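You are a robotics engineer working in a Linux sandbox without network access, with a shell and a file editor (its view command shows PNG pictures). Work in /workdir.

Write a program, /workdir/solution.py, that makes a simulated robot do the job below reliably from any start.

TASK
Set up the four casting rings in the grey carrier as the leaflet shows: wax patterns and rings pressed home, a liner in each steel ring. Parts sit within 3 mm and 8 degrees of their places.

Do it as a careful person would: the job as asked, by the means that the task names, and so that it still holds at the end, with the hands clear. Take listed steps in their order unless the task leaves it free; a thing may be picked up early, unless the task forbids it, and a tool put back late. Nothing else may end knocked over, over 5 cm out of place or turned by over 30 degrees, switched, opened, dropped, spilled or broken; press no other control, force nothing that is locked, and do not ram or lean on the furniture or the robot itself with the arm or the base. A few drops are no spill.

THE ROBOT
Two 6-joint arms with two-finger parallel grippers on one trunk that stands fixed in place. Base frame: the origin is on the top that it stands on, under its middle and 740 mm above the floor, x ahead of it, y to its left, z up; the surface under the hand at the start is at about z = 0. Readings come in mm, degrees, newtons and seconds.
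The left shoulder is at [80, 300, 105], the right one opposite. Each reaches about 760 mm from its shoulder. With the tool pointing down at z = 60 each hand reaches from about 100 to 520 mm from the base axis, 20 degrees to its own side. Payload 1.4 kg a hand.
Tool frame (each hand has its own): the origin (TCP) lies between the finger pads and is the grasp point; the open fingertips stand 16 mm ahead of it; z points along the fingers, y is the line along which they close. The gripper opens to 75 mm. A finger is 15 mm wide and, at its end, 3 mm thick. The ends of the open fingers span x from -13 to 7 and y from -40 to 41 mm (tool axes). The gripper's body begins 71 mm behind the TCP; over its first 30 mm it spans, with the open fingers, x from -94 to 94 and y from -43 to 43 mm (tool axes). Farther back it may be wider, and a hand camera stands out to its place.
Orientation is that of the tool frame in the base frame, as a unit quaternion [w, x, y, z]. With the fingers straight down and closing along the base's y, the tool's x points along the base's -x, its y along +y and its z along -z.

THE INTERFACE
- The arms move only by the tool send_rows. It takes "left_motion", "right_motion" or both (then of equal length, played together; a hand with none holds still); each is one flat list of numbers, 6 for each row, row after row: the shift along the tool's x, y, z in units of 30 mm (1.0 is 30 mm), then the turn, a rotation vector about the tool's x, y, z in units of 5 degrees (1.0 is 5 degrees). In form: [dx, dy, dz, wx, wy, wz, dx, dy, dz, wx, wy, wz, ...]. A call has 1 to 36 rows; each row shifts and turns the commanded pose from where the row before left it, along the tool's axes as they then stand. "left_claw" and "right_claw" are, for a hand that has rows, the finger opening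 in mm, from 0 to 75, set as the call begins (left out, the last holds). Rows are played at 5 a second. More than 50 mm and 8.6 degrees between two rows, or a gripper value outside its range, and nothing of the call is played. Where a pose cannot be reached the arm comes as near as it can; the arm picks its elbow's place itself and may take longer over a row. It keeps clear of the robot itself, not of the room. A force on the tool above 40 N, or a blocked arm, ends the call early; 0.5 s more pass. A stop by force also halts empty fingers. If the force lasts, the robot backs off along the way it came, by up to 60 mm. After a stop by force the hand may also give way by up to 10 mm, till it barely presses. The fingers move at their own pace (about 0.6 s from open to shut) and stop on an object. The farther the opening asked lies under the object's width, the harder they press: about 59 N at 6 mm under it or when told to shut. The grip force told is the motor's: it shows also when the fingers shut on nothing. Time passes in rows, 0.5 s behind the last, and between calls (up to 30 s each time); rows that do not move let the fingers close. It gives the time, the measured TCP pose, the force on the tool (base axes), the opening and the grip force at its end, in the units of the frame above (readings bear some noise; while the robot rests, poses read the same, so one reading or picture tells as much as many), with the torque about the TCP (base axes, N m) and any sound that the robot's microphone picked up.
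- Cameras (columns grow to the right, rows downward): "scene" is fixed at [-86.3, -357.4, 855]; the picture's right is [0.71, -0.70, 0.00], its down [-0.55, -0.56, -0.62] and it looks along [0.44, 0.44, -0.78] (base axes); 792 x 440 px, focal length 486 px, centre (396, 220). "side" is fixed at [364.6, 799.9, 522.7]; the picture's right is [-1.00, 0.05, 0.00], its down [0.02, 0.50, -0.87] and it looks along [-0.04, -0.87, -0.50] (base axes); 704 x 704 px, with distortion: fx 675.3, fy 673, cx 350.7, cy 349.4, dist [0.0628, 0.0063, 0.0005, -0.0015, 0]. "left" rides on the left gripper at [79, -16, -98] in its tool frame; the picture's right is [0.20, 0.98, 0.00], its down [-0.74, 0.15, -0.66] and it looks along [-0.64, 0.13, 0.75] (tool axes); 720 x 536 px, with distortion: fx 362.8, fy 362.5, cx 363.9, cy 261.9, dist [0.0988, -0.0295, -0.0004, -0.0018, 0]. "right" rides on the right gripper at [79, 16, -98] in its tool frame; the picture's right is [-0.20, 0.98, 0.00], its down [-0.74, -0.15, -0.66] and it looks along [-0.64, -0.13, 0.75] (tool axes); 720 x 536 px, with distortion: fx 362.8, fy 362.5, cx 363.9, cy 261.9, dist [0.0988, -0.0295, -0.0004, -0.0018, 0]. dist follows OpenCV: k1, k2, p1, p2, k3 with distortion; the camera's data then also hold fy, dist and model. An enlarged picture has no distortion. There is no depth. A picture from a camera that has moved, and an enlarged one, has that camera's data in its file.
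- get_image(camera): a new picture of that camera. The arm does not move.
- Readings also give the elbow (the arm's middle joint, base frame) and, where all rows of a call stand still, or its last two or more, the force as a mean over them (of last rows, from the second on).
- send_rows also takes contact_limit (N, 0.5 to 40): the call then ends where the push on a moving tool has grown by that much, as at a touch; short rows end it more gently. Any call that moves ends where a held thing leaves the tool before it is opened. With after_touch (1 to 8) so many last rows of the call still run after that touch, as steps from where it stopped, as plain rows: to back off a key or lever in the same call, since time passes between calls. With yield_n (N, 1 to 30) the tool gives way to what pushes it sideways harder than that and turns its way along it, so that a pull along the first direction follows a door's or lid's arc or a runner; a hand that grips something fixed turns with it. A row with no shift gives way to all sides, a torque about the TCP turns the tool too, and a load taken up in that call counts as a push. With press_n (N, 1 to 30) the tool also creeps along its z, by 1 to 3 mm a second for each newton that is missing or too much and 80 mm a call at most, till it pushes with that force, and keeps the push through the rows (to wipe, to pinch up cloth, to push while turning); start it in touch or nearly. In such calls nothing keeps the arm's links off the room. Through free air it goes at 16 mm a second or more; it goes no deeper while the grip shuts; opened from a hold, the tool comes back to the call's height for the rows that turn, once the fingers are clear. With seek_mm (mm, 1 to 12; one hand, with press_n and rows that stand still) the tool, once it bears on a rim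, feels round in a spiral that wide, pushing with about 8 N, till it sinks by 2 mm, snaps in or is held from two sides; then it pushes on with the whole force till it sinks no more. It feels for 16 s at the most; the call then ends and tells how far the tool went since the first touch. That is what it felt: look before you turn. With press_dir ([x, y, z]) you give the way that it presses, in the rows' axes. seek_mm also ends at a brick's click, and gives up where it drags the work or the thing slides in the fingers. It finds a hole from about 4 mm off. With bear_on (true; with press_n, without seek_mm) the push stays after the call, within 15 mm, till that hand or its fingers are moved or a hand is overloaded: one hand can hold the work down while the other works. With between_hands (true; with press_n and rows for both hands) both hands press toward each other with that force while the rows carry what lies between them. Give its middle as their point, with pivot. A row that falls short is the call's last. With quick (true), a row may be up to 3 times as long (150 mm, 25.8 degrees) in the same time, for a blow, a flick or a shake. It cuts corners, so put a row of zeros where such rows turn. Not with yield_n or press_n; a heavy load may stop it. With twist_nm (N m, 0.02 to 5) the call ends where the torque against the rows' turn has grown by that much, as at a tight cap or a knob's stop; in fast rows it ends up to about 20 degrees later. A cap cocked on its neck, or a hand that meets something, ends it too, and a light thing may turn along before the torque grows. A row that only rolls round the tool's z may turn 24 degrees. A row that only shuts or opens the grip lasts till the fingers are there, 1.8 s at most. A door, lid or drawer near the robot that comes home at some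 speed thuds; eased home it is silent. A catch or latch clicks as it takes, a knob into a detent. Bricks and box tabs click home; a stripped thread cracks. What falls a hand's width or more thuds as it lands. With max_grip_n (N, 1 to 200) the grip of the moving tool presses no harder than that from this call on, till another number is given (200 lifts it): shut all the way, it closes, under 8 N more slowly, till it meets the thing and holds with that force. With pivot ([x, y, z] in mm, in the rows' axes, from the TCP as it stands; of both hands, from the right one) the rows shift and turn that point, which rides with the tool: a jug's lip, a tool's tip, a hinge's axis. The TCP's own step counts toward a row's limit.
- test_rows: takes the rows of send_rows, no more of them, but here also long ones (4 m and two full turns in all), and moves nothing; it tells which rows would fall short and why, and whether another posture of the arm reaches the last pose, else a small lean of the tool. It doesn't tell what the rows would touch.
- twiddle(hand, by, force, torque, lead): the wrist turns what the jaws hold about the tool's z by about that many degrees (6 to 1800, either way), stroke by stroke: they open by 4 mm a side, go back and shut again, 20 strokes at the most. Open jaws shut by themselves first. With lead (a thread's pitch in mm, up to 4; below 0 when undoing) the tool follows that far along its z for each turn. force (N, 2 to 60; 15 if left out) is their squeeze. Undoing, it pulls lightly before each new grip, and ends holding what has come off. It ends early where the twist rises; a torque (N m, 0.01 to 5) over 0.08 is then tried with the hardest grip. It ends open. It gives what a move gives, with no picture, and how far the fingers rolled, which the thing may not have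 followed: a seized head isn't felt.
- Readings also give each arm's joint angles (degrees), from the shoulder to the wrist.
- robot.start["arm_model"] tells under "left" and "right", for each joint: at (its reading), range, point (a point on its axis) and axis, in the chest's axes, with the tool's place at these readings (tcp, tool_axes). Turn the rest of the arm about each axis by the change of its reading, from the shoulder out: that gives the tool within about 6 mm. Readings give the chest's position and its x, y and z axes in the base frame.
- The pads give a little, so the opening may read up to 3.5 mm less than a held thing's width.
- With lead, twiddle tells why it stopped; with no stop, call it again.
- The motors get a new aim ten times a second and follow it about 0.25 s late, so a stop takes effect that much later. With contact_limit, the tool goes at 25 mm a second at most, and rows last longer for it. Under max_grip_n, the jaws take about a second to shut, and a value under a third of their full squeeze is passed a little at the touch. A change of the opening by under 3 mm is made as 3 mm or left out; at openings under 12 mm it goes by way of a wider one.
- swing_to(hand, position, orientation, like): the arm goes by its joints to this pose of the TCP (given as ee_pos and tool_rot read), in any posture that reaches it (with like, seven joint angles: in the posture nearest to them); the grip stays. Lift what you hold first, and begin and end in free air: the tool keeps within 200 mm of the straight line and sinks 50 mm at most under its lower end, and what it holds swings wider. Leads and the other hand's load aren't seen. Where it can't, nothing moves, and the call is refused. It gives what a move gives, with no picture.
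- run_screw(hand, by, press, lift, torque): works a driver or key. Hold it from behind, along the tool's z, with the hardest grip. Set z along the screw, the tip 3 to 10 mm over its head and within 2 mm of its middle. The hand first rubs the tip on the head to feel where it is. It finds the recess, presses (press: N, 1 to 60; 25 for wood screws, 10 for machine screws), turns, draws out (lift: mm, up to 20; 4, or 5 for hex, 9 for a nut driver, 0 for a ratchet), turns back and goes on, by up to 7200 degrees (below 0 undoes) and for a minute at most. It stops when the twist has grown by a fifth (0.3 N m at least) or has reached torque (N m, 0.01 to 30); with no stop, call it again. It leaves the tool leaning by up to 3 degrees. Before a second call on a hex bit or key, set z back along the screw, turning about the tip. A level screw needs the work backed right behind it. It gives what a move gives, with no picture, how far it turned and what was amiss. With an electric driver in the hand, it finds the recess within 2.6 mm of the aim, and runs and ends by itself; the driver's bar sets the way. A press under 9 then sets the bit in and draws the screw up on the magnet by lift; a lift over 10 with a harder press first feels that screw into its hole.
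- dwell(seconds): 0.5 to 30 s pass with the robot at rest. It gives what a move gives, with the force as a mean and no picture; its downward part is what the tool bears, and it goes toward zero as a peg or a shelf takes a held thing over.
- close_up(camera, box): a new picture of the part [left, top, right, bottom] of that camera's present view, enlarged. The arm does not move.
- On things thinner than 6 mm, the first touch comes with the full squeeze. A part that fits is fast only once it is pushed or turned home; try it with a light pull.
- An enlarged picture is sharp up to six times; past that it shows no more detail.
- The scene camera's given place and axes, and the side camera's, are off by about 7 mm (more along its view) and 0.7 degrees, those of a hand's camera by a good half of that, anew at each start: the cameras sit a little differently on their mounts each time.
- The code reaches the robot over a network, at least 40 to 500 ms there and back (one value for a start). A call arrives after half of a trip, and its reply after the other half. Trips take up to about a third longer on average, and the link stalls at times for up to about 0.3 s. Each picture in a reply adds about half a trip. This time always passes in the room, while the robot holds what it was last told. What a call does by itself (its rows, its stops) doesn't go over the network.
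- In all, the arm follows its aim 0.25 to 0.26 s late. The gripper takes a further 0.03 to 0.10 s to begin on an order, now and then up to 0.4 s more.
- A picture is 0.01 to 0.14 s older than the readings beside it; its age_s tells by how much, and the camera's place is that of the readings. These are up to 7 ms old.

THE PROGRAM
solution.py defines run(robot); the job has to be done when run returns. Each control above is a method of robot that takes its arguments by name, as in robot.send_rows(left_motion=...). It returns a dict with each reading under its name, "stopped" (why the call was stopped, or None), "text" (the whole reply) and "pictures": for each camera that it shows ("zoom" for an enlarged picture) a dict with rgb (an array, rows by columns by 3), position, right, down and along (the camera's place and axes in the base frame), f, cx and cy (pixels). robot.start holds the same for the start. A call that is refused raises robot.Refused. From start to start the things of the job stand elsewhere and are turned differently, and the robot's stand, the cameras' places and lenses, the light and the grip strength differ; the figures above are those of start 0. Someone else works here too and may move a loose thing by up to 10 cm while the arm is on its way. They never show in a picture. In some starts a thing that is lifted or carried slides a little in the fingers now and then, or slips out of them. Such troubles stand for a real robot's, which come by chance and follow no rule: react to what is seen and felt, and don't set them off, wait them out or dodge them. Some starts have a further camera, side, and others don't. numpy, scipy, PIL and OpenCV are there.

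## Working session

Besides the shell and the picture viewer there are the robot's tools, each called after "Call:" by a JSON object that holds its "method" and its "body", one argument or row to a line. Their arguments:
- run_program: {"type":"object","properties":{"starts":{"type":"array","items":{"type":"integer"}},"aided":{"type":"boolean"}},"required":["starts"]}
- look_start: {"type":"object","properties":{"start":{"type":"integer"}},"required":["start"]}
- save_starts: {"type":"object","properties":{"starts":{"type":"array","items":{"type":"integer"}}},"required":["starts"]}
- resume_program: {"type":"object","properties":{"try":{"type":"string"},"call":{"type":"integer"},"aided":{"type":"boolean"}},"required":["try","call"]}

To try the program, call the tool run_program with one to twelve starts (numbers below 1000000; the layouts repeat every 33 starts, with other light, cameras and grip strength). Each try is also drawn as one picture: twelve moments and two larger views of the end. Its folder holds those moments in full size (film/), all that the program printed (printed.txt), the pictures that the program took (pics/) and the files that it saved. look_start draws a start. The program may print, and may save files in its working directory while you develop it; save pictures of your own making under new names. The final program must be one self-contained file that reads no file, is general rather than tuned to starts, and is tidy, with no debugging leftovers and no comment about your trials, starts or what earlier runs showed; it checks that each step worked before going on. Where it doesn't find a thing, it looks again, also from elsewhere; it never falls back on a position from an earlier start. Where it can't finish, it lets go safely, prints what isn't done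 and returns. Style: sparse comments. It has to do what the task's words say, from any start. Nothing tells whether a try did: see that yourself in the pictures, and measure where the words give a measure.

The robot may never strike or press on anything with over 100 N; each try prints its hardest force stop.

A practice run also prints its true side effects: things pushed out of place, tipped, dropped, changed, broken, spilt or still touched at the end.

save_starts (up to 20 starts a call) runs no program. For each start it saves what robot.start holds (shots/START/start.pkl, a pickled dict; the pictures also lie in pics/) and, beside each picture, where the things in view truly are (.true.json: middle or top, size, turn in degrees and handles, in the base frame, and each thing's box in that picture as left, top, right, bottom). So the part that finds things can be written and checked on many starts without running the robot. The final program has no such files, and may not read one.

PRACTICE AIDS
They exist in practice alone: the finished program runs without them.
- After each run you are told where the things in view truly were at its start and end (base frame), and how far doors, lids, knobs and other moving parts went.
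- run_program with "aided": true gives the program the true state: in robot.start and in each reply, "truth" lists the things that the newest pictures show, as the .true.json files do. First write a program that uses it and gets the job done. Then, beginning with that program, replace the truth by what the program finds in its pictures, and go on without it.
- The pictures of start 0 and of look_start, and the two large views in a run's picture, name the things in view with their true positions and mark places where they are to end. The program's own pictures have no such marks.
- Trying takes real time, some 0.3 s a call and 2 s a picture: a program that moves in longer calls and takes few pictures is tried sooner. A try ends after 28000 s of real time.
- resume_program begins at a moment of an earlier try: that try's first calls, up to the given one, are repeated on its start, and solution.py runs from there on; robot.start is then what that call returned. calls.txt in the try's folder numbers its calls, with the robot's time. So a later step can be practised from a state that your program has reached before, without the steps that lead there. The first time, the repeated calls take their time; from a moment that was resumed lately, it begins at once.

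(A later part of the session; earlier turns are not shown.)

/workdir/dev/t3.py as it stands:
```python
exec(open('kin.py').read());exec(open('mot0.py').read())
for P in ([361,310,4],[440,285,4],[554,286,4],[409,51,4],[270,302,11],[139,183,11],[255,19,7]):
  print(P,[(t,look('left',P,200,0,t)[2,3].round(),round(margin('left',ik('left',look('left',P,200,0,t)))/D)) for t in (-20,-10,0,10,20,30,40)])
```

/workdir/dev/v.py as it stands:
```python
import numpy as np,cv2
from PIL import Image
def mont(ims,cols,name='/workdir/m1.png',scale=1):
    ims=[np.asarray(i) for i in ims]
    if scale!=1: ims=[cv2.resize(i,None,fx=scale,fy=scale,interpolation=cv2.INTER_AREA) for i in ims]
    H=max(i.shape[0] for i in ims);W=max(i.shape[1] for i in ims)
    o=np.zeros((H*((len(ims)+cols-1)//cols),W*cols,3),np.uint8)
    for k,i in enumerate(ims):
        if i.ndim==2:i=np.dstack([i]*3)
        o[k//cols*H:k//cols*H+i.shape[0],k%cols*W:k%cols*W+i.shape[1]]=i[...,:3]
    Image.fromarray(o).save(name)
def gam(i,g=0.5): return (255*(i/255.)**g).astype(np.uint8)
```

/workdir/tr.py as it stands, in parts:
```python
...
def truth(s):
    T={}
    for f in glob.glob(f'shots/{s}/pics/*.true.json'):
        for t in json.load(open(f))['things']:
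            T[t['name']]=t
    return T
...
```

```bash
cd /workdir; sed -n 291,530p src/f_job.py; cat src/x_dev.py src/fake.py
```

```text
        miss = part.pose[:3, 3] - mouth
        note('seen at', miss, lean(part.pose) / DEG)
        inside = miss[2] < 2.5 - depth and length(miss[:2]) < (.7 + .08 * attempt if part.kind == 'liner' else 3.5)
        if inside and part.kind == 'ring':
            arm.glide(self.upright(arm, offset + [*mouth[:2], RELEASE['ring']]), step=6)
            part.pose = shift(*-offset) @ arm.tool @ arm.in_hand
        if not inside:
            arm.rise(max(mouth[2] + 5 - part.pose[2, 3], 4))
        return inside

    def insert(self, arm):
        part = arm.held
        tool, ease = self.fitting(arm, part, arm.in_hand)
        note('fitting', ease, 'tilt %.0f' % (lean(tool @ DOWN) / DEG))
        if ease < 1:
            raise Setback('no room for the hand')
        x, y = self.seat(part)[:2, 3]
        self.travel(arm, arm.joints_for(shift(z=ARRIVAL[part.kind] - RELEASE[part.kind]) @ tool))
        witness = self.call_witness(arm, part, tool) if part.kind != 'base' else None
        offset = self.sight(arm, witness, 22, (2, 1, 2, .06, .06, .06))
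        if part.kind == 'ring':
            arm.glide(self.upright(arm, offset + [x, y, ARRIVAL['ring'] - 8]))
        arm.glide(arm.hover(self.upright(arm, offset + [x, y, MOUTH[part.kind]]), arm.in_hand[:3, 3], 6))
        if not any(self.enter(arm, witness, attempt) for attempt in range(6)):
            raise Setback('it does not go in')
        part.placed, part.doubted = True, False
        self.let_go(arm)

    def let_go(self, arm):
        width = arm.width
        if arm.held:
            width = 2 * arm.held.shape.radius if arm.held.soft else width
            arm.held.squash, arm.held = np.eye(4), None
        arm.grip(min(75, width + 13), 200)
        arm.rise(60)

    def set_down(self, arm, tool):
        """Lays the held part on the table."""
        part = arm.held
        self.travel(arm, arm.joints_for(shift(z=55) @ tool))
        arm.glide(shift(z=5) @ tool)
        note('set down', arm.lower(PAD, apply(tool, PAD)[2]))
        part.pose = shift(z=tool[2, 3] - arm.tool[2, 3]) @ arm.tool @ arm.in_hand
        self.let_go(arm)

    def is_lined(self, views, liner):
        """Whether a steel ring is dull inside. A bare one mirrors the colour of its base."""
        seat = self.seat(liner)
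        wall = apply(seat, ((liner.shape.radius - 1.5) * spokes(24)[0] + np.arange(20, 47, 3)[:, None, None] * UP).reshape(-1, 3))
        samples = []
        for view in views:
            top = wall + (view.eye - wall) * (MOUTH['liner'] - wall[:, 2:]) / (view.eye[2] - wall[:, 2:])
            seen = view.shows(wall) & (length((top - seat[:3, 3])[:, :2]) < liner.shape.radius - 2.5)
            samples += list(view.sample(view.chroma(), view.project(wall[seen])) - view.arm.cast)
        note('lined', len(samples), np.median(samples, 0) if samples else None)
        return len(samples) > 10 and length(np.median(samples, 0)) < .4

    def askew(self, views, part):
        """The likeliest pose of a part that leans on the rim of what it goes into."""
        heading, tilt, depth = grid(SPINS, np.arange(0, 56, 4) * DEG, np.arange(0, 25, 4)).T
        r = 2 if part.kind == 'pattern' else part.shape.radius
        poses = shift(*self.seat(part)[:2, 3], MOUTH[part.kind]) @ turn(Z, heading) @ shift(r + 1) @ turn(Y, tilt) @ shift(-r, 0, -depth)
        poses = poses[depth * np.cos(tilt) < MOUTH[part.kind] - SEAT[part.kind] + 1]
        return best_spin(views, part, poses[likeness(views, part, poses, 2.5).argmax()])

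    def review(self, views, part):
        """Measures a part that was put in its place. Tells whether it stands there."""
        seat, views = self.seat(part), [view for view in views if view]
        if not views:
            return False
        screens, pivot = self.loose([part]) + [self.carrier], shift(*seat[:2, 3], MOUTH[part.kind] - 4)
        narrow = np.array([.7, .7, 1.5, .09, .09, .15] if part.kind == 'pattern' else [.7, .7, 1.5, .04, .04, .001])
        wide = np.maximum(narrow * 2, [2, 2, 4, .1, .1, 0])
        starts = [best_spin(views, part, seat, screens), shift(z=seat[2, 3] + 1 - part.pose[2, 3]) @ part.pose]
        if part.kind == 'liner':
            starts = [seat] if self.is_lined(views, part) else []
        found = [search(views, part.shape, start, pivot, narrow, screens, 1.3) for start in starts]
        if part.kind == 'liner' or max(score for _, score in found) < .62:
            pose, score = hunt(views, part.shape, self.askew(views, part), pivot, wide, screens)
            found.append((pose, score - .03))
        pose, score = max(found, key=lambda pair: pair[1])
        miss = pose[:3, 3] - seat[:3, 3]
        show('review', views, part, pose, score, miss, lean(pose) / DEG, np.array([f[1] for f in found]) * 100, screens=screens)
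        if score < .4:
            return False
        part.pose, part.seen = pose, True
        return length(miss[:2]) < 3 and miss[2] < PROUD[part.kind] and lean(pose) < (15 if part.kind == 'pattern' else 9) * DEG

    def examine(self, part):
        """Looks at a part's place from two sides. A part that is not in it counts as loose again."""
        mouth = np.r_[self.seat(part)[:2, 3], MOUTH[part.kind]]
        inside = [p for p in self.parts if p.pocket == part.pocket]
        views = [self.anchored(arm, part, 12) for arm in self.two_sides(mouth, 20, inside)]
        if not any(views):
            self.in_doubt = True
            raise Setback('its place is not where it was')
        part.seen = False
        if not any(self.review(views, part) for _ in range(2)) and not part.snapped:
            part.pose, part.placed = part.pose if part.seen else None, False
            raise Setback('it does not stand in its place')

    def is_home(self, part):
        if part.kind in ('pattern', 'ring'):
            return part.snapped and (part.kind == 'pattern' or lean(part.pose) < 3 * DEG)
        return lean(part.pose) < 2.7 * DEG and part.pose[2, 3] < SEAT[part.kind] + 1.8

    def come_over(self, part):
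        """Brings a hand over a part in its place, ready to press on it."""
        arm, tool, tip = self.pressing(part)
        self.park(arm.partner)
        self.travel(arm, arm.joints_for(shift(z=18 + part.pose[2, 3] - SEAT[part.kind]) @ tool), pressing_width(part))
        return arm, tool, tip, self.anchored(arm, part, 12)

    def secure(self, part):
        """Checks a part in its place from above, and presses on it until it is home."""
        seat = self.seat(part)
        for measured in (part.doubted, True):
            part.doubted = True
            if measured:
                self.examine(part)
            arm, tool, tip, view = self.come_over(part)
            if not measured and self.review([view], part):
                measured = True
                if part.kind == 'pattern' and abs(self.pressing(part)[1][:3, 1] @ tool[:3, 1]) < .97:
                    arm, tool, tip, view = self.come_over(part)
            if view and measured:
                break
        else:
            raise Setback('its place cannot be seen from above')
        if not self.is_home(part):
            top = part.shape.height * UP
            goal, centred = shift(*apply(part.pose, top) + view.offset - apply(seat, top)) @ tool, shift(*view.offset) @ tool
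            arm.line_up(goal, tip, 4, .6)
            note('touch', arm.lower(tip, apply(goal, tip)[2] + .5), apply(arm.tool, tip) - apply(goal, tip))
            if part.kind in ('base', 'liner') or part.snapped:
                arm.press(centred, tip, 4 if part.kind == 'liner' else 10)
            else:
                snaps = arm.snaps
                for force in (9, 17, 25, 33):
                    sunk = min(apply(arm.tool, tip)[2] - apply(centred, tip)[2], 1)
                    if sunk < -4 or part.snapped:
                        break
                    arm.press(shift(z=sunk - 1.5) @ centred, tip, force)
                    part.snapped = arm.snaps > snaps
            arm.glide(shift(z=18) @ goal)
            standing = part.kind == 'pattern' or self.review([self.anchored(arm, part, 12)], part)
            if not (standing and self.is_home(part)):
                raise Setback('it did not go home')
        spin = np.arctan2(part.pose[1, 0], part.pose[0, 0])
        part.pose, part.done, part.doubted = seat @ turn(Z, spin), True, False
        arm.rise(30)

    def carry(self, part, aside=False):
        """Takes a part to its place, or to a free spot from where it can be taken better."""
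        self.inspect(part)
        plan = self.plan(part, aside, 9) or self.plan(part, aside, 4.5)
        neighbours = [p for p in self.loose([part]) if not p.placed and length(p.centre - part.centre) < 110]
        if not plan and neighbours and not aside and part.cleared < 3:
            part.cleared += 1
            return self.carry(min(neighbours, key=lambda p: length(p.centre - part.centre)), True)
        plan = plan or self.plan(part, aside, 4.5, 4)
        if not plan:
            raise Setback('no way to take it')
        arm, tool, hold, move = plan
        part.pose = tool @ hold
        self.pick(arm, part, tool)
        if move is None:
            self.insert(arm)
        else:
            self.set_down(arm, move @ arm.taken_at)

    def install(self, part):
        if part.pose is None or self.in_doubt:
            self.in_doubt = False
            self.remap()
        if part.pose is None:
            part.pose, part.placed = self.seat(part), True
            self.examine(part)
        for _ in range(3):
            if not part.placed:
                self.carry(part)
        if not part.placed:
            raise Setback('it cannot be taken the right way')
        self.secure(part)

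    def free_hands(self):
        """Puts back what a hand holds and lifts the hands clear."""
        for arm in sorted(self.arms * 3, key=lambda arm: not arm.held):
            try:
                if arm.held and arm.width < 3:
                    arm.held.pose, arm.held.squash, arm.held = None, np.eye(4), None
                if arm.held:
                    arm.rise(np.clip(80 - (arm.tool @ arm.in_hand)[2, 3], 5, 70))
                    self.set_down(arm, arm.taken_at)
                elif arm.tool[2, 3] < 75:
                    self.let_go(arm)
                self.park(arm)
            except (Setback, self.robot.Refused) as reason:
                note('free hands', arm.name, reason)

    def attempt(self, step, part):
        try:
            step(part)
        except (Setback, self.robot.Refused) as reason:
            note('SETBACK', part.name, reason)
            part.trouble = str(reason)
            self.free_hands()

    def work(self):
        for _, group in itertools.groupby(self.parts, lambda part: part.kind):
            group = list(group)
            for _ in range(7):
                for part in group:
                    before = self.parts[:self.parts.index(part)]
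                    if not part.done and all(p.done for p in before if p.pocket == part.pocket):
                        checkpoint(self, part)
                        self.attempt(self.install, part)
            for arm in self.arms:
                arm.shyness = 0
        for part in self.parts:
            if part.done and part.kind in ('ring', 'liner'):
                part.done = False
                for _ in range(3):
                    if not part.done:
                        self.attempt(self.install, part)


def run(robot):
    job = Job(robot)
    try:
        job.map_table()
        job.work()
    except (Setback, robot.Refused) as reason:
        print('Stopped early:', reason)
    job.free_hands()
    for part in job.parts:
        if not part.done:
            print(f'Not done: the {part.name} ({part.trouble}).')


import os, pickle, time
np.set_printoptions(precision=1, suppress=True, linewidth=170)
SAVE = True
LOG = dict(n=0, file=None, robot=None, part='')


def note(*a):
    with open('log.txt', 'a') as f:
        print('[%d]' % LOG['robot'].calls, *[round(float(x), 2) if isinstance(x, (float, np.floating)) else x for x in a], file=f)


def show(tag, views, part, pose, share, *extra, screens=()):
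    LOG['n'] += 1
    ims = []
    for v in views:
        im = (255 * (v.rgb / 255.) ** .7).astype(np.uint8).copy()
        T = pose @ getattr(part, 'squash', np.eye(4))
        pts, _ = visible_outline(v, part.shape, T, 2., screens)
        for p in v.project(apply(T, pts)):
            cv2.circle(im, (int(round(p[0])), int(round(p[1]))), 1, (255, 0, 255), -1)
        cv2.putText(im, '%d %s %.2f' % (LOG['n'], tag, share), (8, 28), 0, .9, (255, 255, 255), 2)
        ims.append(cv2.resize(im, (720, 540)))
    cv2.imwrite('v%03d.jpg' % LOG['n'], np.hstack(ims)[..., ::-1])
    if SAVE:
        pickle.dump(dict(views=[{k: (v.name if k == 'arm' else v) for k, v in v.__dict__.items() if k != 'cache'} for v in views], pose=pose, name=getattr(part, 'name', 'carrier'),
                     screens=[(p.name, p.pose) for p in screens], extra=extra, squash=getattr(part, 'squash', None)), open('v%03d.pkl' % LOG['n'], 'wb'))
    note('#%d' % LOG['n'], tag, 'share %.2f' % share, *extra)


class Proxy:
    def __init__(self, robot, calls=0):
        self.r, self.calls, self.start, self.Refused = robot, calls, robot.start, robot.Refused

    def __getattr__(self, name):
        if name.startswith('__') or name == 'r':
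        def call(**k):
            self.calls += 1
            reply = getattr(self.r, name)(**k)
            if name != 'close_up':
                text = reply['text']
                odd = [l for l in text.split('\n') if any(w in l for w in ('sound', 'click', 'thud', 'crack', 'hear'))]
                if reply['stopped'] or odd:
                    note('!!', name, reply['stopped'], odd)
                self.last = reply
            return reply
        return call


def freeze(o):
    if isinstance(o, (Part, Carrier, Leaflet, Clutter, Arm)):
        return {k: v for k, v in o.__dict__.items() if k in ('pose', 'placed', 'snapped', 'done', 'doubted', 'fingertip', 'errors', 'cast', 'lag_precision', 'lag_evidence', 'aim', 'q', 'width', 'lens', 'in_hand', 'height', 'ground', 'table', 'bare')}


def checkpoint(w, part=None):
    if part is not None:
        note('=====', part.name, 't=%.0f' % (time.time() - LOG['t0']))
    d = dict(parts=[freeze(p) for p in w.parts], carrier=freeze(w.carrier), leaflets=[freeze(l) for l in w.leaflets],
             clutter=freeze(w.clutter), arms=[freeze(a) for a in w.arms], held=[(a.held and a.held.name, a.taken_at, a.held and a.held.squash) for a in w.arms], calls=w.robot.calls, start={k: v for k, v in w.robot.start.items() if k != 'pictures'})
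    pickle.dump(d, open('ck%d.pkl' % w.robot.calls, 'wb'))
    if part is not None and w.robot.calls > 2000:
        raise RuntimeError('too many calls')


def restore(path, robot):
    d = pickle.load(open(path, 'rb'))
    robot.start = dict(d['start'], pictures={n: a['lens'] for n, a in zip(('left', 'right'), d['arms'])})
    robot.calls = d['calls']
    w = Job(robot)
    for o, s in zip(w.parts + w.arms, d['parts'] + d['arms']):
        o.__dict__.update(s)
    for a, (name, taken, squash) in zip(w.arms, d.get('held', [])):
        if name:
            a.held, a.taken_at = next(p for p in w.parts if p.name == name), taken
            a.held.squash = squash
    w.carrier, w.leaflets = Carrier(d['carrier']['pose']), [Leaflet(l['pose']) for l in d['leaflets']]
    w.clutter = Clutter.__new__(Clutter)
    w.clutter.__dict__.update(d['clutter'])
    w.clutter.explain([])
    return w


def run(robot):
    import traceback
    robot = LOG['robot'] = Proxy(robot)
    LOG['t0'] = time.time()
    w = restore(RESUME, robot) if RESUME else Job(robot)
    try:
        if not RESUME:
            w.map_table()
            note('map', w.carrier.pose[:2, 3], [(p.name, None if p.pose is None else p.centre) for p in w.parts])
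        experiment(w) if 'experiment' in globals() else w.work()
    except Exception:
        note(traceback.format_exc())
        print(traceback.format_exc()[-200:])
        if w.clutter is not None:
            checkpoint(w)
        return
    w.free_hands()
    checkpoint(w)
    note('END t=%.0f' % (time.time() - LOG['t0']))
    for part in w.parts:
        if not part.done:
            print(f'Not done: the {part.name} ({part.trouble}).')
import pickle,glob,sys
sys.path.insert(0,'/workdir/dev')
from v import mont,gam
for f in sorted(glob.glob('/workdir/src/[a-x]_*.py')): exec(compile(open(f).read(),f,'exec'))
np.set_printoptions(precision=2,suppress=True,linewidth=170)
def note(*a): print(*[round(float(x),2) if isinstance(x,(float,np.floating)) else x for x in a])
class Fake:
    class Refused(Exception):pass
    def __init__(s,start): s.start=start
def load(path,errors=True):
    d=pickle.load(open(path,'rb'));w=Job(Fake(d['start']))
    if errors:
        for a,e in zip(w.arms,d['errors']):a.errors=e
    for v in d['views']:
        o=View.__new__(View);o.__dict__.update(v);o.arm=w.arms[v['hand']=='right'];o.cache={};w.views.append(o)
    w.data=d;w.truth={t['name']:t for t in d['start'].get('truth',[])}
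    return w
def rundir(run): return glob.glob('/workdir/runs/%s*'%run)[0]
def world(run,call=None):
    cks=sorted(int(f.split('ck')[-1][:-4]) for f in glob.glob(rundir(run)+'/ck*.pkl'))
    return restore(rundir(run)+'/ck%d.pkl'%(call or cks[0]),Fake(None))
def shot(w,run,n):
    d=pickle.load(open(rundir(run)+'/v%03d.pkl'%n,'rb'));V=[]
    for v in d['views']:
        o=View.__new__(View);o.__dict__.update(v);o.arm=w.arms[v['arm']=='right'];o.cache={};V.append(o)
    P={p.name:p for p in w.parts};P['carrier']=w.carrier;S=[]
    for name,pose in d['screens']:P[name].pose=pose;S.append(P[name])
    P[d['name']].squash=d.get('squash')
    return V,P[d['name']],d['pose'],S
def draw(v,shape,T,screens=(),g=.6):
    im=gam(v.rgb,g).copy();pts,_=visible_outline(v,shape,T,2.,screens)
    for p in v.project(apply(T,pts)):cv2.circle(im,(int(round(p[0]*8)),int(round(p[1]*8))),10,(255,0,255),-1,cv2.LINE_AA,3)
    return im
```

```bash
cd /workdir; ls runs | tail -12; cat m.py; cat tr.py; cat t3.py; for d in runs/03[3-9]*; do echo $d; ls $d | grep -v '^v[0-9]' | grep -v '^ck' | tr '\n' ' '; echo; done
```

```text
027_start1
028_start0
029_start0
030_start0
031_start0
032_start0
033_start34
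033_start35
033_start37
033_start40
033_start43
033_start58
import sys,cv2,glob,numpy as np
sys.path.insert(0,'/workdir/dev')
from v import mont
d=glob.glob('/workdir/runs/%s*'%sys.argv[1])[0];ims=[]
sc=float(sys.argv[2])
for n in sys.argv[3:]:
    im=cv2.imread(f'{d}/v{int(n):03d}.jpg')[...,::-1]
    ims+=[im[:,i:i+720] for i in range(0,im.shape[1],720)]
mont(ims,min(len(ims),int(2.05/sc)),scale=sc)
import json,glob,sys
def truth(s):
    T={}
    for f in glob.glob(f'shots/{s}/pics/*.true.json'):
        for t in json.load(open(f))['things']:
            T[t['name']]=t
    return T
if __name__=='__main__':
    for s in range(33):
        T=truth(s)
        print('---',s,len(T))
        if s<6:
          for n in sorted(T):
            t=T[n]; print('  ',n.ljust(24),t['centre'],t['size'],t['yaw'],t['tilt'],{k:v for k,v in t.items() if k not in('name','centre','size','yaw','tilt','box')})
exec(open('/workdir/src/fake.py').read())
import time,re
for run in sys.argv[1:]:
  w=world(run)
  for l in open(rundir(run)+'/log.txt'):
    m=re.search(r'#(\d+) inspect share ([\d.]+)',l)
    if not m: continue
    V,p,T,S=shot(w,run,int(m[1]))
    if p.kind!='pattern':continue
    out=[]
    t=time.time()
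    for k in range(2):
        yaw=np.arctan2(T[1,2],T[0,2])
        p.pose=shift(*apply(T,p.middle)[:2]+rng.normal(size=2)*2)@turn(Z,yaw+rng.normal()*.1)@p.rests[0]
        P,sh=measure(V,p,np.array([4,4,2,.25,.25,.2]),[])
        out.append('%.2f lean %.0f spin %4.0f z %.1f d%s'%(sh,lean(P)/DEG,np.arctan2(P[2,1],-P[2,0])/DEG,P[2,3],apply(P,p.middle)-apply(T,p.middle)))
    print(m[1],p.pocket,m[2],'%.0f'%(lean(T)/DEG),*out,'%.1f'%(time.time()-t),sep=' | ')
runs/033_start34
calls.txt film film.png log.txt pics printed.txt solution.py 
runs/033_start35
calls.txt film film.png log.txt pics printed.txt solution.py 
runs/033_start37
calls.txt film film.png pics printed.txt solution.py 
runs/033_start40
calls.txt film film.png pics printed.txt solution.py 
runs/033_start43
calls.txt film film.png log.txt pics printed.txt solution.py 
runs/033_start58
calls.txt film film.png log.txt pics printed.txt solution.py 
```

```bash
cd /workdir; cat runs/033_start37/printed.txt; tail -3 runs/033_start37/calls.txt; cat runs/033_start40/printed.txt; tail -3 runs/033_start40/calls.txt; ls runs/033_start37/pics | wc -l;  ls runs/033_start37/pics | head -8; ls dev | head -80; dmesg 2>/dev/null | tail -5; cat /sys/fs/cgroup/memory.events /sys/fs/cgroup/memory.max 2>/dev/null
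```

```text
145 236.7 s close_up
146 240.1 s test_rows
147 247.3 s send_rows
135 223.2 s send_rows
136 223.3 s test_rows
137 224.8 s send_rows
94
000_left.json
000_left.png
000_right.json
000_right.png
000_scene.json
000_scene.png
000_side.json
000_side.png
body.py
c1.py
c2.py
c3.py
c4.py
c5.py
c6.py
cal.pkl
cal2.pkl
e.py
k0.py
kin.py
mk.sh
mot0.py
t1.py
t2.py
t3.py
t4.py
t5.py
v.py
```

```bash
cd /workdir; for s in 34 35 43 58; do echo == $s; grep -E 'SETBACK|END|!!.*stopped|refused|free hands|found|=====' runs/033_start$s/log.txt | cut -c1-170; done
```

```text
== 34
[149] ===== red sprue base t=452
[202] ===== green sprue base t=525
[223] !! send_rows stopped in row 29 (left hand): the held thing left the tool; the commanded pose is now the measured one []
[225] SETBACK green sprue base stopped in row 29 (left hand): the held thing left the tool; the commanded pose is now the measured one
[227] ===== yellow sprue base t=564
[294] ===== blue sprue base t=652
[340] ===== green sprue base t=731
[397] found [('green sprue base', None)]
[408] ===== red wax pattern t=821
[503] SETBACK red wax pattern it did not go home
[505] ===== green wax pattern t=969
[549] !! send_rows stopped in row 10 (right hand): the held thing left the tool; the commanded pose is now the measured one []
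[551] SETBACK green wax pattern stopped in row 10 (right hand): the held thing left the tool; the commanded pose is now the measured one
[553] ===== yellow wax pattern t=1037
[647] ===== blue wax pattern t=1177
[725] ===== red wax pattern t=1299
[756] SETBACK red wax pattern it did not go home
[758] ===== green wax pattern t=1342
[813] found [('green wax pattern', array([ 117. , -112. ,    2.6])), ('large steel ring', array([ 310.2, -134. ,   27. ]))]
[867] SETBACK green wax pattern it is not where it was
[874] ===== red wax pattern t=1503
[900] SETBACK red wax pattern it did not go home
[902] ===== green wax pattern t=1554
[963] found [('green wax pattern', array([ 117. , -109. ,    2.6])), ('large steel ring', array([ 310.4, -133.4,   26.9])), ('small ring liner', array([ 205.1, -133.2,   
[1102] ===== red wax pattern t=1847
[1132] SETBACK red wax pattern it did not go home
[1134] ===== red wax pattern t=1899
[1159] SETBACK red wax pattern it did not go home
[1161] ===== red wax pattern t=1948
[1186] SETBACK red wax pattern it did not go home
[1188] ===== red wax pattern t=2000
[1212] SETBACK red wax pattern it did not go home
[1214] ===== green silicone ring t=2049
[1288] ===== yellow silicone ring t=2175
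[1365] ===== large steel ring t=2279
[1438] ===== large ring liner t=2410
[1559] END t=2545
== 35
[161] ===== red sprue base t=479
[201] ===== green sprue base t=548
[249] ===== yellow sprue base t=610
[307] ===== blue sprue base t=687
[362] ===== red wax pattern t=760
[463] ===== green wax pattern t=915
[554] ===== yellow wax pattern t=1053
[644] ===== blue wax pattern t=1237
[650] SETBACK blue wax pattern it is not where it was
[655] ===== blue wax pattern t=1254
[712] found [('blue wax pattern', array([ 342. , -232. ,    7.3]))]
[720] SETBACK blue wax pattern it is not where it was
[725] ===== blue wax pattern t=1331
[780] found [('blue wax pattern', array([ 348. , -229. ,    7.3])), ('large steel ring', array([188. , 120.3,  26.2]))]
[788] SETBACK blue wax pattern it is not where it was
[793] ===== blue wax pattern t=1417
[852] found [('blue wax pattern', array([ 375. , -316. ,    7.3])), ('large steel ring', array([188. , 120. ,  29.2]))]
[860] SETBACK blue wax pattern it is not where it was
[862] ===== blue wax pattern t=1521
[919] found [('blue wax pattern', array([ 348. , -337. ,    7.3]))]
[927] SETBACK blue wax pattern it is not where it was
[932] ===== blue wax pattern t=1620
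[987] found [('blue wax pattern', array([ 372. , -307. ,    7.3]))]
[995] SETBACK blue wax pattern it is not where it was
[997] ===== blue wax pattern t=1709
[1052] found [('blue wax pattern', array([ 279. , -313. ,    7.3])), ('large steel ring', array([190.3, 123.3,  27.1]))]
[1060] SETBACK blue wax pattern it is not where it was
[1065] ===== small steel ring t=1808
[1228] ===== green silicone ring t=2123
[1326] ===== yellow silicone ring t=2279
[1394] ===== small ring liner t=2405
[1549] END t=2575
== 43
[136] ===== red sprue base t=442
[179] ===== green sprue base t=519
[228] ===== yellow sprue base t=593
[271] ===== blue sprue base t=663
[336] ===== red wax pattern t=756
[351] SETBACK red wax pattern the grip missed it
[356] ===== green wax pattern t=783
[426] ===== yellow wax pattern t=903
[432] SETBACK yellow wax pattern it is not where it was
[437] ===== blue wax pattern t=923
[533] ===== red wax pattern t=1091
[633] !! send_rows stopped in row 3 (left hand): the arm was blocked (forearm on something outside); the commanded pose is now the measured one []
[635] SETBACK red wax pattern stopped in row 3 (left hand): the arm was blocked (forearm on something outside); the commanded pose is now the measured one
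[655] ===== yellow wax pattern t=1298
[710] found [('yellow wax pattern', array([255. , 398. ,   5.7])), ('yellow silicone ring', array([320.5, -43.2,  26.3]))]
[785] ===== red wax pattern t=1482
[864] SETBACK red wax pattern the arm fell short
[880] ===== red wax pattern t=1634
[918] SETBACK red wax pattern the arm fell short
[936] ===== red wax pattern t=1729
[972] SETBACK red wax pattern the arm fell short
[990] ===== red wax pattern t=1811
[1071] ===== small steel ring t=1944
[1155] SETBACK small steel ring its place is not where it was
[1158] refused left hand would fall short: row 32, 33, 34, 35, 36 (row 32: the arm would meet the other arm; short by 10.0 mm and 4.0 degrees; no clear posture reaches th
[1158] free hands left the arm cannot go there
[1161] refused left hand would fall short: row 33, 34, 35, 36 (row 33: the arm would meet the other arm; short by 11.0 mm and 6.0 degrees; no clear posture reaches the la
[1161] free hands left the arm cannot go there
[1164] refused left hand would fall short: row 30, 31, 32, 33, 34, 35, 36 (row 30: the arm would meet the other arm; short by 6.0 mm and 4.0 degrees; no clear posture rea
[1164] free hands left the arm cannot go there
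[1166] ===== green silicone ring t=2109
[1225] found []
[1337] SETBACK green silicone ring it did not go home
[1351] ===== yellow silicone ring t=2486
[1421] ===== large steel ring t=2598
[1502] ===== small steel ring t=2780
[1510] SETBACK small steel ring it is not where it was
[1515] ===== green silicone ring t=2803
[1526] ===== small steel ring t=2821
[1585] found [('small steel ring', array([459.7, 423.5,  16.6]))]
[1593] SETBACK small steel ring it is not where it was
[1598] ===== small steel ring t=2927
[1657] found [('small steel ring', array([ 432.1, -166.6,   16.8]))]
[1665] SETBACK small steel ring it is not where it was
[1670] ===== small steel ring t=3040
[1731] found [('small steel ring', array([ 426.9, -272.1,   15.6]))]
[1739] SETBACK small steel ring it is not where it was
[1741] ===== small steel ring t=3151
[1798] found [('small steel ring', array([448.6, 417.4,  16.3]))]
[1809] SETBACK small steel ring it has moved
[1811] ===== small steel ring t=3255
[1822] SETBACK small steel ring it has moved
[1827] ===== large ring liner t=3282
[2027] END t=3625
== 58
[163] ===== red sprue base t=460
[213] ===== green sprue base t=546
[250] ===== yellow sprue base t=595
[292] ===== blue sprue base t=654
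[348] ===== red wax pattern t=729
[445] ===== green wax pattern t=871
[465] SETBACK green wax pattern the grip missed it
[470] ===== yellow wax pattern t=897
[532] ===== blue wax pattern t=1005
[542] SETBACK blue wax pattern it is not where it was
[544] ===== green wax pattern t=1027
[563] SETBACK green wax pattern the grip missed it
[568] ===== blue wax pattern t=1058
[623] found [('blue wax pattern', array([ 312. , -385. ,    7.3])), ('large steel ring', array([176.8, 179.8,  26.8]))]
[631] SETBACK blue wax pattern it is not where it was
[636] ===== green wax pattern t=1160
[735] ===== blue wax pattern t=1303
[794] found [('blue wax pattern', array([426. , 569. ,   7.3])), ('large steel ring', array([178.2, 181.4,  25.9]))]
[811] SETBACK blue wax pattern the grip missed it
[816] ===== blue wax pattern t=1402
[824] SETBACK blue wax pattern it is not where it was
[826] ===== blue wax pattern t=1419
[883] found [('blue wax pattern', array([417. , 593. ,   7.3])), ('large steel ring', array([176.8, 179.9,  27.6]))]
[891] SETBACK blue wax pattern it is not where it was
[896] ===== blue wax pattern t=1513
[951] found [('blue wax pattern', array([417. , 596. ,   7.3])), ('large steel ring', array([177.2, 179.3,  26.8]))]
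[959] SETBACK blue wax pattern it is not where it was
[964] ===== blue wax pattern t=1617
[1019] found [('blue wax pattern', array([ 315. , -385. ,    7.3])), ('large steel ring', array([176.1, 177.9,  26.5]))]
[1027] SETBACK blue wax pattern it is not where it was
[1032] ===== small steel ring t=1716
[1138] ===== green silicone ring t=1873
[1192] SETBACK green silicone ring the arm fell short
[1199] refused left hand would fall short: row 5 (row 5: the arm would meet the other arm; short by 4.0 mm and 0.0 degrees; no clear posture reaches the last pose from he
[1199] free hands left the arm cannot go there
[1204] refused left hand would fall short: row 5 (row 5: the arm would meet the other arm; short by 4.0 mm and 0.0 degrees; no clear posture reaches the last pose from he
[1204] free hands left the arm cannot go there
[1209] refused left hand would fall short: row 5 (row 5: the arm would meet the other arm; short by 4.0 mm and 0.0 degrees; no clear posture reaches the last pose from he
[1209] free hands left the arm cannot go there
[1213] ===== yellow silicone ring t=2003
[1289] ===== green silicone ring t=2129
[1295] SETBACK green silicone ring it is not where it was
[1297] ===== green silicone ring t=2144
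[1354] found [('blue wax pattern', array([ 315. , -385. ,    7.3])), ('green silicone ring', array([357.1, 261.2,  27. ])), ('large steel ring', array([177.3, 179.9,  25.
[1444] ===== small ring liner t=2376
[1667] SETBACK small ring liner it did not go home
[1693] END t=2702
```

View /workdir/runs/033_start35/film.png

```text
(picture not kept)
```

```bash
cd /workdir; head -2 runs/033_start35/log.txt | cut -c1-1200; awk '/=====/{p=/yellow wax|blue wax/} p' runs/033_start35/log.txt | head -50 | cut -c1-170; ls runs/033_start35/film
```

```text
[161] map [316.3 312.4] [('red sprue base', array([351.3, 560.4,  11.2])), ('green sprue base', array([369.3, 137.4,  11.3])), ('yellow sprue base', array([147.3, 487.5,  11.7])), ('blue sprue base', array([ 48.5, 499. ,  11.6])), ('red wax pattern', array([540. , 518. ,   2.6])), ('green wax pattern', array([198. , 419. ,   2.6])), ('yellow wax pattern', array([360. , 500. ,   5.7])), ('blue wax pattern', array([330. , 479. ,   7.3])), ('small steel ring', array([274. , 109.6,  17.1])), ('green silicone ring', array([482.9, 195.1,  20.8])), ('yellow silicone ring', array([368.6,  31.5,  27.5])), ('large steel ring', array([188.4, 121. ,  27.4])), ('small ring liner', array([455.3,  91.4,  25.5])), ('large ring liner', array([448.5,  16.1,  25.6]))]
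[161] ===== red sprue base t=479
[554] ===== yellow wax pattern t=1053
[562] #98 inspect share 0.67 [359.  500.4   5.9] 75.91
[562] plan yellow wax pattern worth 11.7 left tilt 15 roll 0 False 9 0
[565] #99 pregrasp share 0.66
[569] grasp miss True [-0.9 -1.8  0.5  1.4 -0.3  0.1] -0.27
[571] width 25.2 21.86
[573] fitting 9.64 tilt 61
[579] witness [ -35.8 -200.2   78. ] 0.35
[580] #100 anchor share 0.73 [-2.5  0.2 -0.6]
[581] #101 anchor share 0.88 [-2.1  0.5 -0.1]
[581] #102 held share 0.59 [-0.9 -3.2  0.8 -2.7 -2.5 -2.1]
[584] #103 anchor share 0.70 [-2.7  0.2 -1. ]
[585] #104 anchor share 0.88 [-2.   0.5 -0.1]
[585] #105 held share 0.63 [-0.2 -0.   0.2 -0.2  0.5 -0.1]
[585] off hover [ 4.5  2.8  1.3 -0.1 -0.8 -0. ]
[589] #106 anchor share 0.74 [-2.1  0.4 -0.9]
[590] #107 anchor share 0.88 [-1.9  0.5 -0.2]
[590] #108 held share 0.64 [-0.1  0.   0.1 -0.5 -0.  -0. ]
[590] off hover [-0.1 -0.2  0.4  1.1 -0.5  0. ]
[593] lowered 3.76 [-0.7 -0.4 -3. ]
[594] #109 anchor share 0.72 [-2.5  0.1 -0.8]
[595] #110 anchor share 0.87 [-2.   0.4 -0.1]
[595] #111 held share 0.60 [ 0.1 -0.1 -0.1 -0.6 -0.4 -0.2]
[595] seen at [-0.7 -0.1 -3. ] 3.31
[598] #112 anchor share 0.77 [-2.4  1.1 -1.4]
[599] #113 anchor share 0.87 [-2.1  0.3 -0.2]
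[599] #114 held share 0.60 [ 0.1 -0.  -0.  -0.1  0.  -0.1]
[599] off hover [ 5.5 -1.6 -1.2  1.3 -5.1  0. ]
[603] #115 anchor share 0.74 [-2.5  0.5 -1.5]
[604] #116 anchor share 0.88 [-2.1  0.3 -0.1]
[604] #117 held share 0.63 [-0.1  0.1 -0.1 -0.4 -0.   0.4]
[604] off hover [-0.4 -0.9 -0.4  0.1 -0.1 -0. ]
[607] #118 anchor share 0.73 [-2.6  0.  -1. ]
[608] #119 anchor share 0.88 [-2.1  0.2 -0.2]
[608] #120 held share 0.61 [-0.1 -0.   0.1 -0.3 -0.1  0.2]
[608] off hover [-1.1 -0.  -0.5  0.3 -0.1 -0. ]
[614] #121 anchor share 0.74 [-2.5 -0.5 -0.9]
[615] #122 anchor share 0.88 [-2.   0.4 -0. ]
[615] #123 held share 0.63 [ 0.  -0.  -0.1 -0.6 -0.   0.4]
[615] off hover [-0.7  0.  -0.  -0.2  0.4 -0. ]
[618] lowered 0.21 [-1.2 -2.4 -6.6]
[619] #124 anchor share 0.72 [-2.6 -0.6 -0.8]
[620] #125 anchor share 0.79 [-2.2  0.5  0. ]
[620] #126 held share 0.31 [-0.2  0.8 -0.2  0.   1.4  0.6]
[620] seen at [-1.3 -3.  -6.8] 1.92
[630] #127 anchor share 0.82 [-1.4 -0.1 -0.9]
[630] #128 review share 0.50 [-0.2 -0.2  0.2] 0.79 [49.6 36.4 33.5]
[636] touch 0.49 [-0.7 -0.2  1. ]
[637]    force [-2.1  0.3  7.5] [-0.5 -0.8  1.2]
[639] !! send_rows None ['heard: snap']
00_0s.png
01_63s.png
02_120s.png
03_231s.png
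04_380s.png
05_585s.png
06_854s.png
07_1061s.png
08_1309s.png
09_1696s.png
10_2089s.png
11_2520s.png
```

```bash
cd /workdir; python3 m.py 033_start35 0.66 98 99 102 126
```

```text
(no output)
```

View /workdir/m1.png

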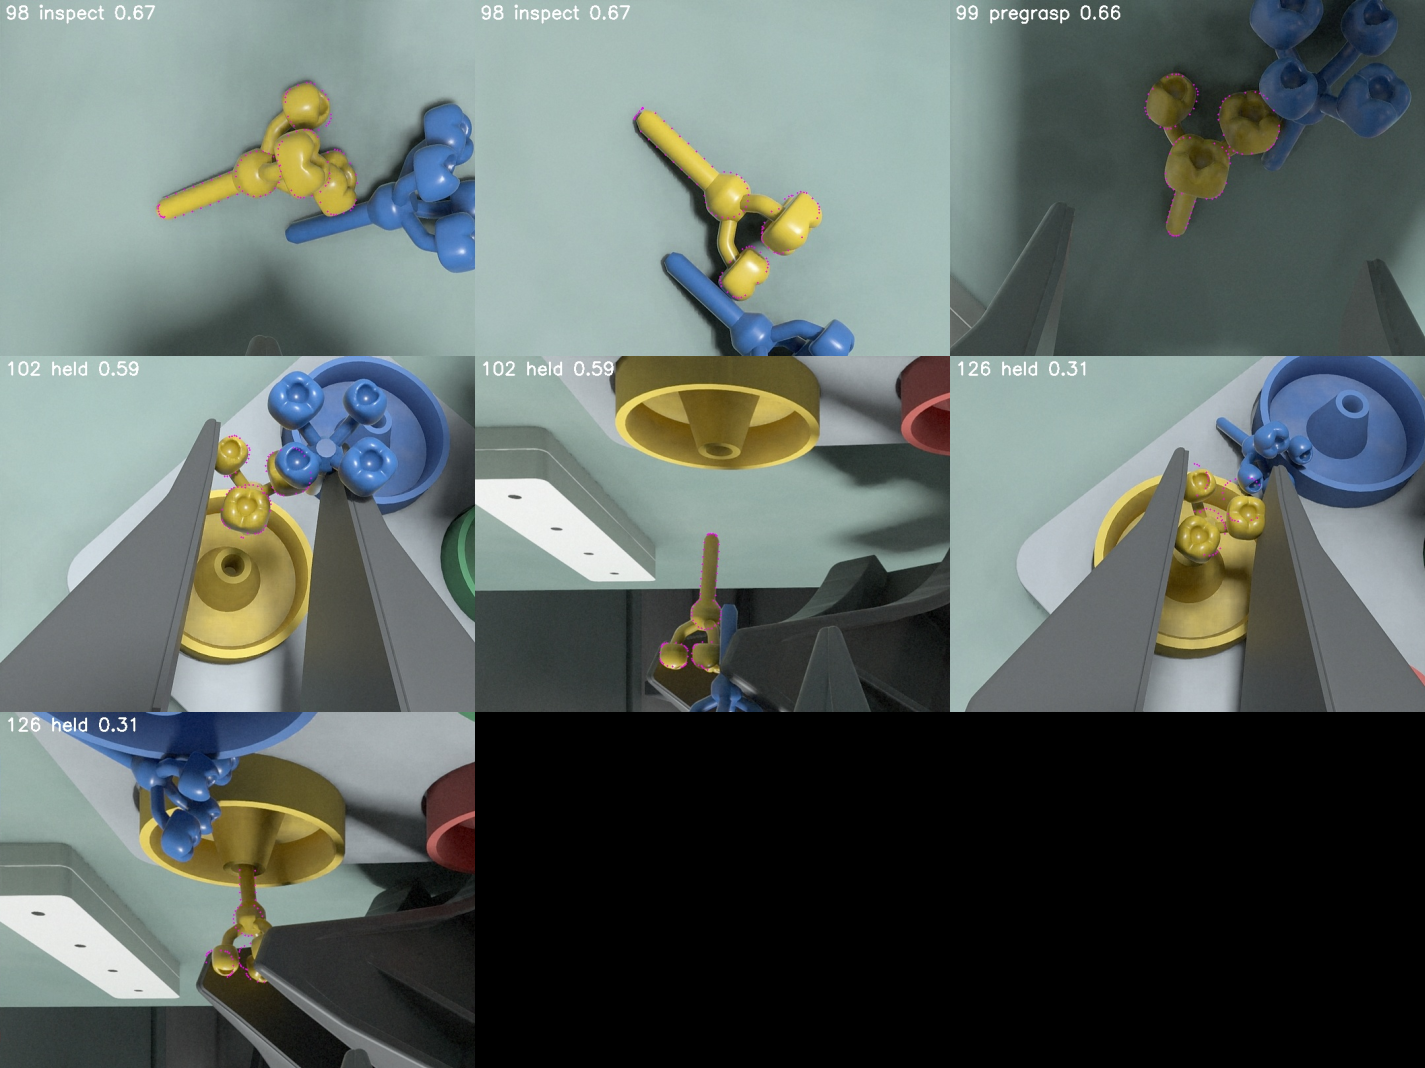

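```bash
cd /workdir; cat > t8.py <<'E'
from tr import *
import numpy as np
for s in range(33):
    T=truth(s)
    P={n:np.array(t['centre']) for n,t in T.items() if 'wax pattern' in n}
    out=[]
    for n,c in P.items():
        d=sorted((np.linalg.norm((c-np.array(t['centre']))[:2])-max(t['size'][:2])/2,m) for m,t in T.items() if m!=n and 'leaflet' not in m)
        out.append('%s z%.0f %.0f:%s'%(n[:3],c[2],d[0][0],d[0][1][:12]))
    print(s,len(T),' | '.join(out))
T=truth(2)
for n in T:
    if 'wax' in n: print(n,T[n]['centre'],T[n]['yaw'],T[n]['tilt'])
T=truth(25)
for n in T:
    if 'wax' in n: print(n,T[n]['centre'],T[n]['yaw'],T[n]['tilt'],T[n]['size'])
E
python3 t8.py
```

```text
0 16 red z4 64:yellow sprue | gre z4 100:blue wax pat | yel z6 50:small ring l | blu z7 78:red wax patt
1 16 red z4 44:red sprue ba | gre z4 29:large steel  | yel z6 47:red sprue ba | blu z7 87:red sprue ba
2 16 red z4 163:yellow wax p | gre z4 59:yellow sprue | yel z6 10:blue wax pat | blu z7 13:yellow wax p
3 16 red z4 58:ring carrier | gre z4 43:green sprue  | yel z6 39:large ring l | blu z7 79:yellow sprue
4 16 red z4 70:blue sprue b | gre z4 45:green sprue  | yel z6 55:blue sprue b | blu z7 68:ring carrier
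5 16 red z4 140:red sprue ba | gre z4 53:yellow wax p | yel z6 54:green wax pa | blu z7 70:small ring l
6 16 red z4 116:green silico | gre z4 118:yellow sprue | yel z6 92:small steel  | blu z7 54:ring carrier
7 16 red z4 37:large steel  | gre z4 27:ring carrier | yel z6 87:ring carrier | blu z7 146:yellow sprue
8 16 red z4 53:small ring l | gre z4 94:blue sprue b | yel z6 78:blue wax pat | blu z7 68:large steel 
9 16 red z4 42:small ring l | gre z4 76:small ring l | yel z6 58:blue wax pat | blu z7 19:yellow sprue
10 16 red z4 57:ring carrier | gre z4 51:green sprue  | yel z6 50:blue sprue b | blu z7 47:ring carrier
11 16 red z4 30:ring carrier | gre z4 93:blue wax pat | yel z6 38:blue wax pat | blu z7 41:yellow wax p
12 16 red z4 183:blue wax pat | gre z4 46:small ring l | yel z6 62:ring carrier | blu z7 59:green sprue 
13 16 red z4 47:yellow silic | gre z4 74:ring carrier | yel z6 57:blue wax pat | blu z7 59:green sprue 
14 16 gre z4 47:yellow wax p | yel z6 48:green wax pa | blu z7 172:blue sprue b
15 16 red z4 38:green sprue  | gre z4 93:red wax patt | yel z6 100:green wax pa | blu z7 74:green sprue 
16 16 red z4 101:yellow sprue | gre z4 56:blue wax pat | yel z6 46:ring carrier | blu z7 60:green wax pa
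17 16 red z4 74:yellow sprue | gre z4 57:small ring l | yel z6 99:yellow sprue | blu z7 162:yellow wax p
18 16 red z4 61:red sprue ba | gre z4 96:blue sprue b | yel z6 74:ring carrier | blu z7 74:green sprue 
19 16 red z4 45:yellow sprue | gre z4 175:green sprue  | yel z6 84:large steel  | blu z7 66:blue sprue b
20 16 red z4 72:yellow silic | gre z4 39:ring carrier | yel z6 52:green sprue  | blu z7 46:ring carrier
21 16 red z4 77:large steel  | gre z4 84:blue wax pat | yel z6 54:ring carrier | blu z7 77:green sprue 
22 16 red z4 48:ring carrier | gre z4 67:blue wax pat | yel z6 -1:blue wax pat | blu z7 2:yellow wax p
23 16 red z4 58:yellow sprue | gre z4 54:large ring l | yel z6 54:blue wax pat | blu z7 57:yellow wax p
24 16 red z4 70:ring carrier | gre z4 155:green sprue  | yel z6 37:ring carrier | blu z7 87:green sprue 
25 16 red z4 39:green sprue  | gre z4 56:red sprue ba | yel z6 51:green sprue  | blu z18 80:green wax pa
26 16 red z4 62:blue wax pat | gre z4 74:red sprue ba | yel z6 43:blue wax pat | blu z7 46:yellow wax p
27 16 red z4 42:green silico | gre z4 105:blue sprue b | yel z6 54:green silico | blu z7 46:green silico
28 16 red z4 48:ring carrier | gre z4 62:ring carrier | yel z6 117:blue wax pat | blu z7 42:green silico
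29 16 red z4 52:large steel  | gre z4 58:yellow wax p | yel z6 21:ring carrier | blu z7 63:yellow silic
30 16 red z4 65:ring carrier | yel z6 103:green sprue  | blu z7 81:red sprue ba
31 16 red z4 24:blue sprue b | gre z4 31:blue wax pat | yel z6 70:red sprue ba | blu z7 35:green wax pa
32 16 red z4 76:green silico | gre z4 28:green silico | yel z6 38:red sprue ba | blu z7 74:red sprue ba
red wax pattern [517.0, 526.0, 4.0] -94.0 88
green wax pattern [185.0, 420.0, 4.0] -71.0 87
yellow wax pattern [344.0, 507.0, 6.0] 148.0 77
blue wax pattern [321.0, 500.0, 7.0] -54.0 72
red wax pattern [214.0, 607.0, 4.0] -126.0 87 [9.0, 10.0, 36.0]
green wax pattern [424.0, 653.0, 4.0] 43.0 87 [20.0, 10.0, 36.0]
yellow wax pattern [138.0, 670.0, 6.0] -70.0 77 [21.0, 22.0, 36.0]
blue wax pattern [438.0, 564.0, 18.0] -166.0 114 [28.0, 26.0, 36.0]
```

```bash
cd /workdir; head -1 runs/033_start58/log.txt | cut -c1-1200;  awk '/=====/{p=/green wax|blue wax/} p' runs/033_start58/log.txt | grep -v anchor | head -70 | cut -c1-150
```

```text
[163] map [243.9 449.7] [('red sprue base', array([375.5, 720.4,  10.4])), ('green sprue base', array([140.2, 597.7,  11.2])), ('yellow sprue base', array([309.9, 604.9,  11.2])), ('blue sprue base', array([272.4, 701.3,  11.8])), ('red wax pattern', array([204. , 611. ,   2.6])), ('green wax pattern', array([417. , 653. ,   2.6])), ('yellow wax pattern', array([129. , 674. ,   5.7])), ('blue wax pattern', array([ 321. , -397. ,    7.3])), ('small steel ring', array([289.5, 213.9,  17.4])), ('green silicone ring', array([292.6, 294.9,  21.3])), ('yellow silicone ring', array([430.1, 274.4,  28.2])), ('large steel ring', array([177.5, 179.8,  27. ])), ('small ring liner', array([156.7, 295.3,  25.6])), ('large ring liner', array([465.5, 139.1,  24.9]))]
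[445] ===== green wax pattern t=871
[453] #84 inspect share 0.59 [413.7 653.5   4.8] 83.59
[453] plan green wax pattern worth 11.0 left tilt 33 roll -13 False 9 0
[456] #85 pregrasp share 0.59
[463] grasp miss True [-1.6 -0.3 -0.5  0.5  0.6 -1.3] 1.25
[465] width 0.0 19.55
[465] SETBACK green wax pattern the grip missed it
[532] ===== blue wax pattern t=1005
[542] #105 inspect share 0.14 [ 315.4 -398.1    8.8] 81.08
[542] #106 inspect share 0.17 [ 312.9 -400.1   10.5] 104.43
[542] SETBACK blue wax pattern it is not where it was
[544] ===== green wax pattern t=1027
[552] #107 inspect share 0.70 [411.9 660.7   2.3] 86.32
[552] plan green wax pattern worth 11.0 left tilt 33 roll -13 False 9 0
[555] #108 pregrasp share 0.55
[561] grasp miss True [-1.1  0.4 -0.8  0.5  0.3 -0.2] 1.1
[563] width 0.0 19.55
[563] SETBACK green wax pattern the grip missed it
[568] ===== blue wax pattern t=1058
[623] carrier [244.4 451. ] 0.8
[623] carrier [244.3 451. ] 0.8
[623] found [('blue wax pattern', array([ 312. , -385. ,    7.3])), ('large steel ring', array([176.8, 179.8,  26.8]))]
[631] #109 inspect share 0.12 [ 311.7 -381.     7.8] 80.74
[631] #110 inspect share 0.15 [ 311.8 -402.8   13.1] 90.55
[631] SETBACK blue wax pattern it is not where it was
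[636] ===== green wax pattern t=1160
[642] #111 inspect share 0.63 [413.9 667.1   4.6] 88.51
[642] plan green wax pattern worth 14.5 left tilt 30 roll 0 True 9 0
[645] #112 pregrasp share 0.53
[652] grasp miss True [ 1.6  0.1 -0.4 -0.2  0.3  0.3] -0.44
[654] width 19.1 19.55
[663] set down 0.84
[672] #113 inspect share 0.70 [355.9 266.5   5.8] 85.78
[672] plan green wax pattern worth 20.0 left tilt 30 roll 0 False 9 0
[675] #114 pregrasp share 0.63
[682] grasp miss True [-0.4  0.5 -1.6  0.3 -1.2 -2.8] 1.07
[684] width 19.1 19.55
[686] fitting 15.0 tilt 57
[692] witness [-145.4 -338.   181.4] -0.37
[694] #117 held share 0.66 [-0.3 -0.6  2.2 -0.9 -1.8  4.5]
[698] #120 held share 0.61 [ 0.5 -0.1 -1.1 -0.   0.9 -0.1]
[698] off hover [ 2.6  0.8  0.7  0.7 -1.   0. ]
[704] #123 held share 0.72 [-0.5  0.2  1.1  0.  -0.   0.3]
[704] off hover [ 1.  -2.1 -0.3  0.9  1.   0. ]
[707] #126 held share 0.69 [-0.  -0.   0.1  0.1  0.2  0.1]
[707] off hover [ 0.6  0.  -0.6  1.   0.4  0. ]
[709] #129 held share 0.72 [ 0.   0.  -0.1  0.2 -0.1  0.1]
[709] off hover [ 0.6  0.1 -0.7  1.   0.4  0. ]
[711] #132 held share 0.69 [-0.   0.   0.   0.2  0.1  0.1]
[711] off hover [ 0.7  0.2 -0.7  1.1  0.5  0. ]
[712] lowered -0.75 [-1.  -1.  -7.6]
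[714] #135 held share 0.67 [-0.  -0.  -0.1  0.7 -0.6 -0.8]
[714] seen at [-0.3 -0.3 -7.1] 0.55
[722] #137 review share 0.56 [ 0.2 -0.2  1.5] 0.59 [55.5 56.2 39.4]
[727] touch -0.53 [-0.5 -0.2 -0. ]
[728]    force [-1.2 -1.   8.1] [-1.6  0.4  1. ]
[730] !! send_rows None ['heard: snap']
[730]    force [-1.1 -2.9 14.1] [-1.9  0.4 -0.7]
[735] ===== blue wax pattern t=1303
[794] carrier [243.9 450.5] 0.86
[794] carrier [244.  450.2] 0.85
[794] found [('blue wax pattern', array([426. , 569. ,   7.3])), ('large steel ring', array([178.2, 181.4,  25.9]))]
[802] #138 inspect share 0.28 [427.9 570.1   5.9] 79.41
[802] #139 inspect share 0.56 [427.4 563.7  18.4] 112.92
[802] plan blue wax pattern worth -34.7 left tilt 44 roll 11 True 9 0
[805] #140 pregrasp share 0.59
[809] grasp miss True [ 0.3  0.7 -0.2 -0.6 -1.4  0.5] 0.25
[811] width 1.8 24.32
[811] SETBACK blue wax pattern the grip missed it
[816] ===== blue wax pattern t=1402
```

```bash
cd /workdir; python3 m.py 033_start58 0.5 84 85 107 108 111 112 139 140
```

```text
(no output)
```

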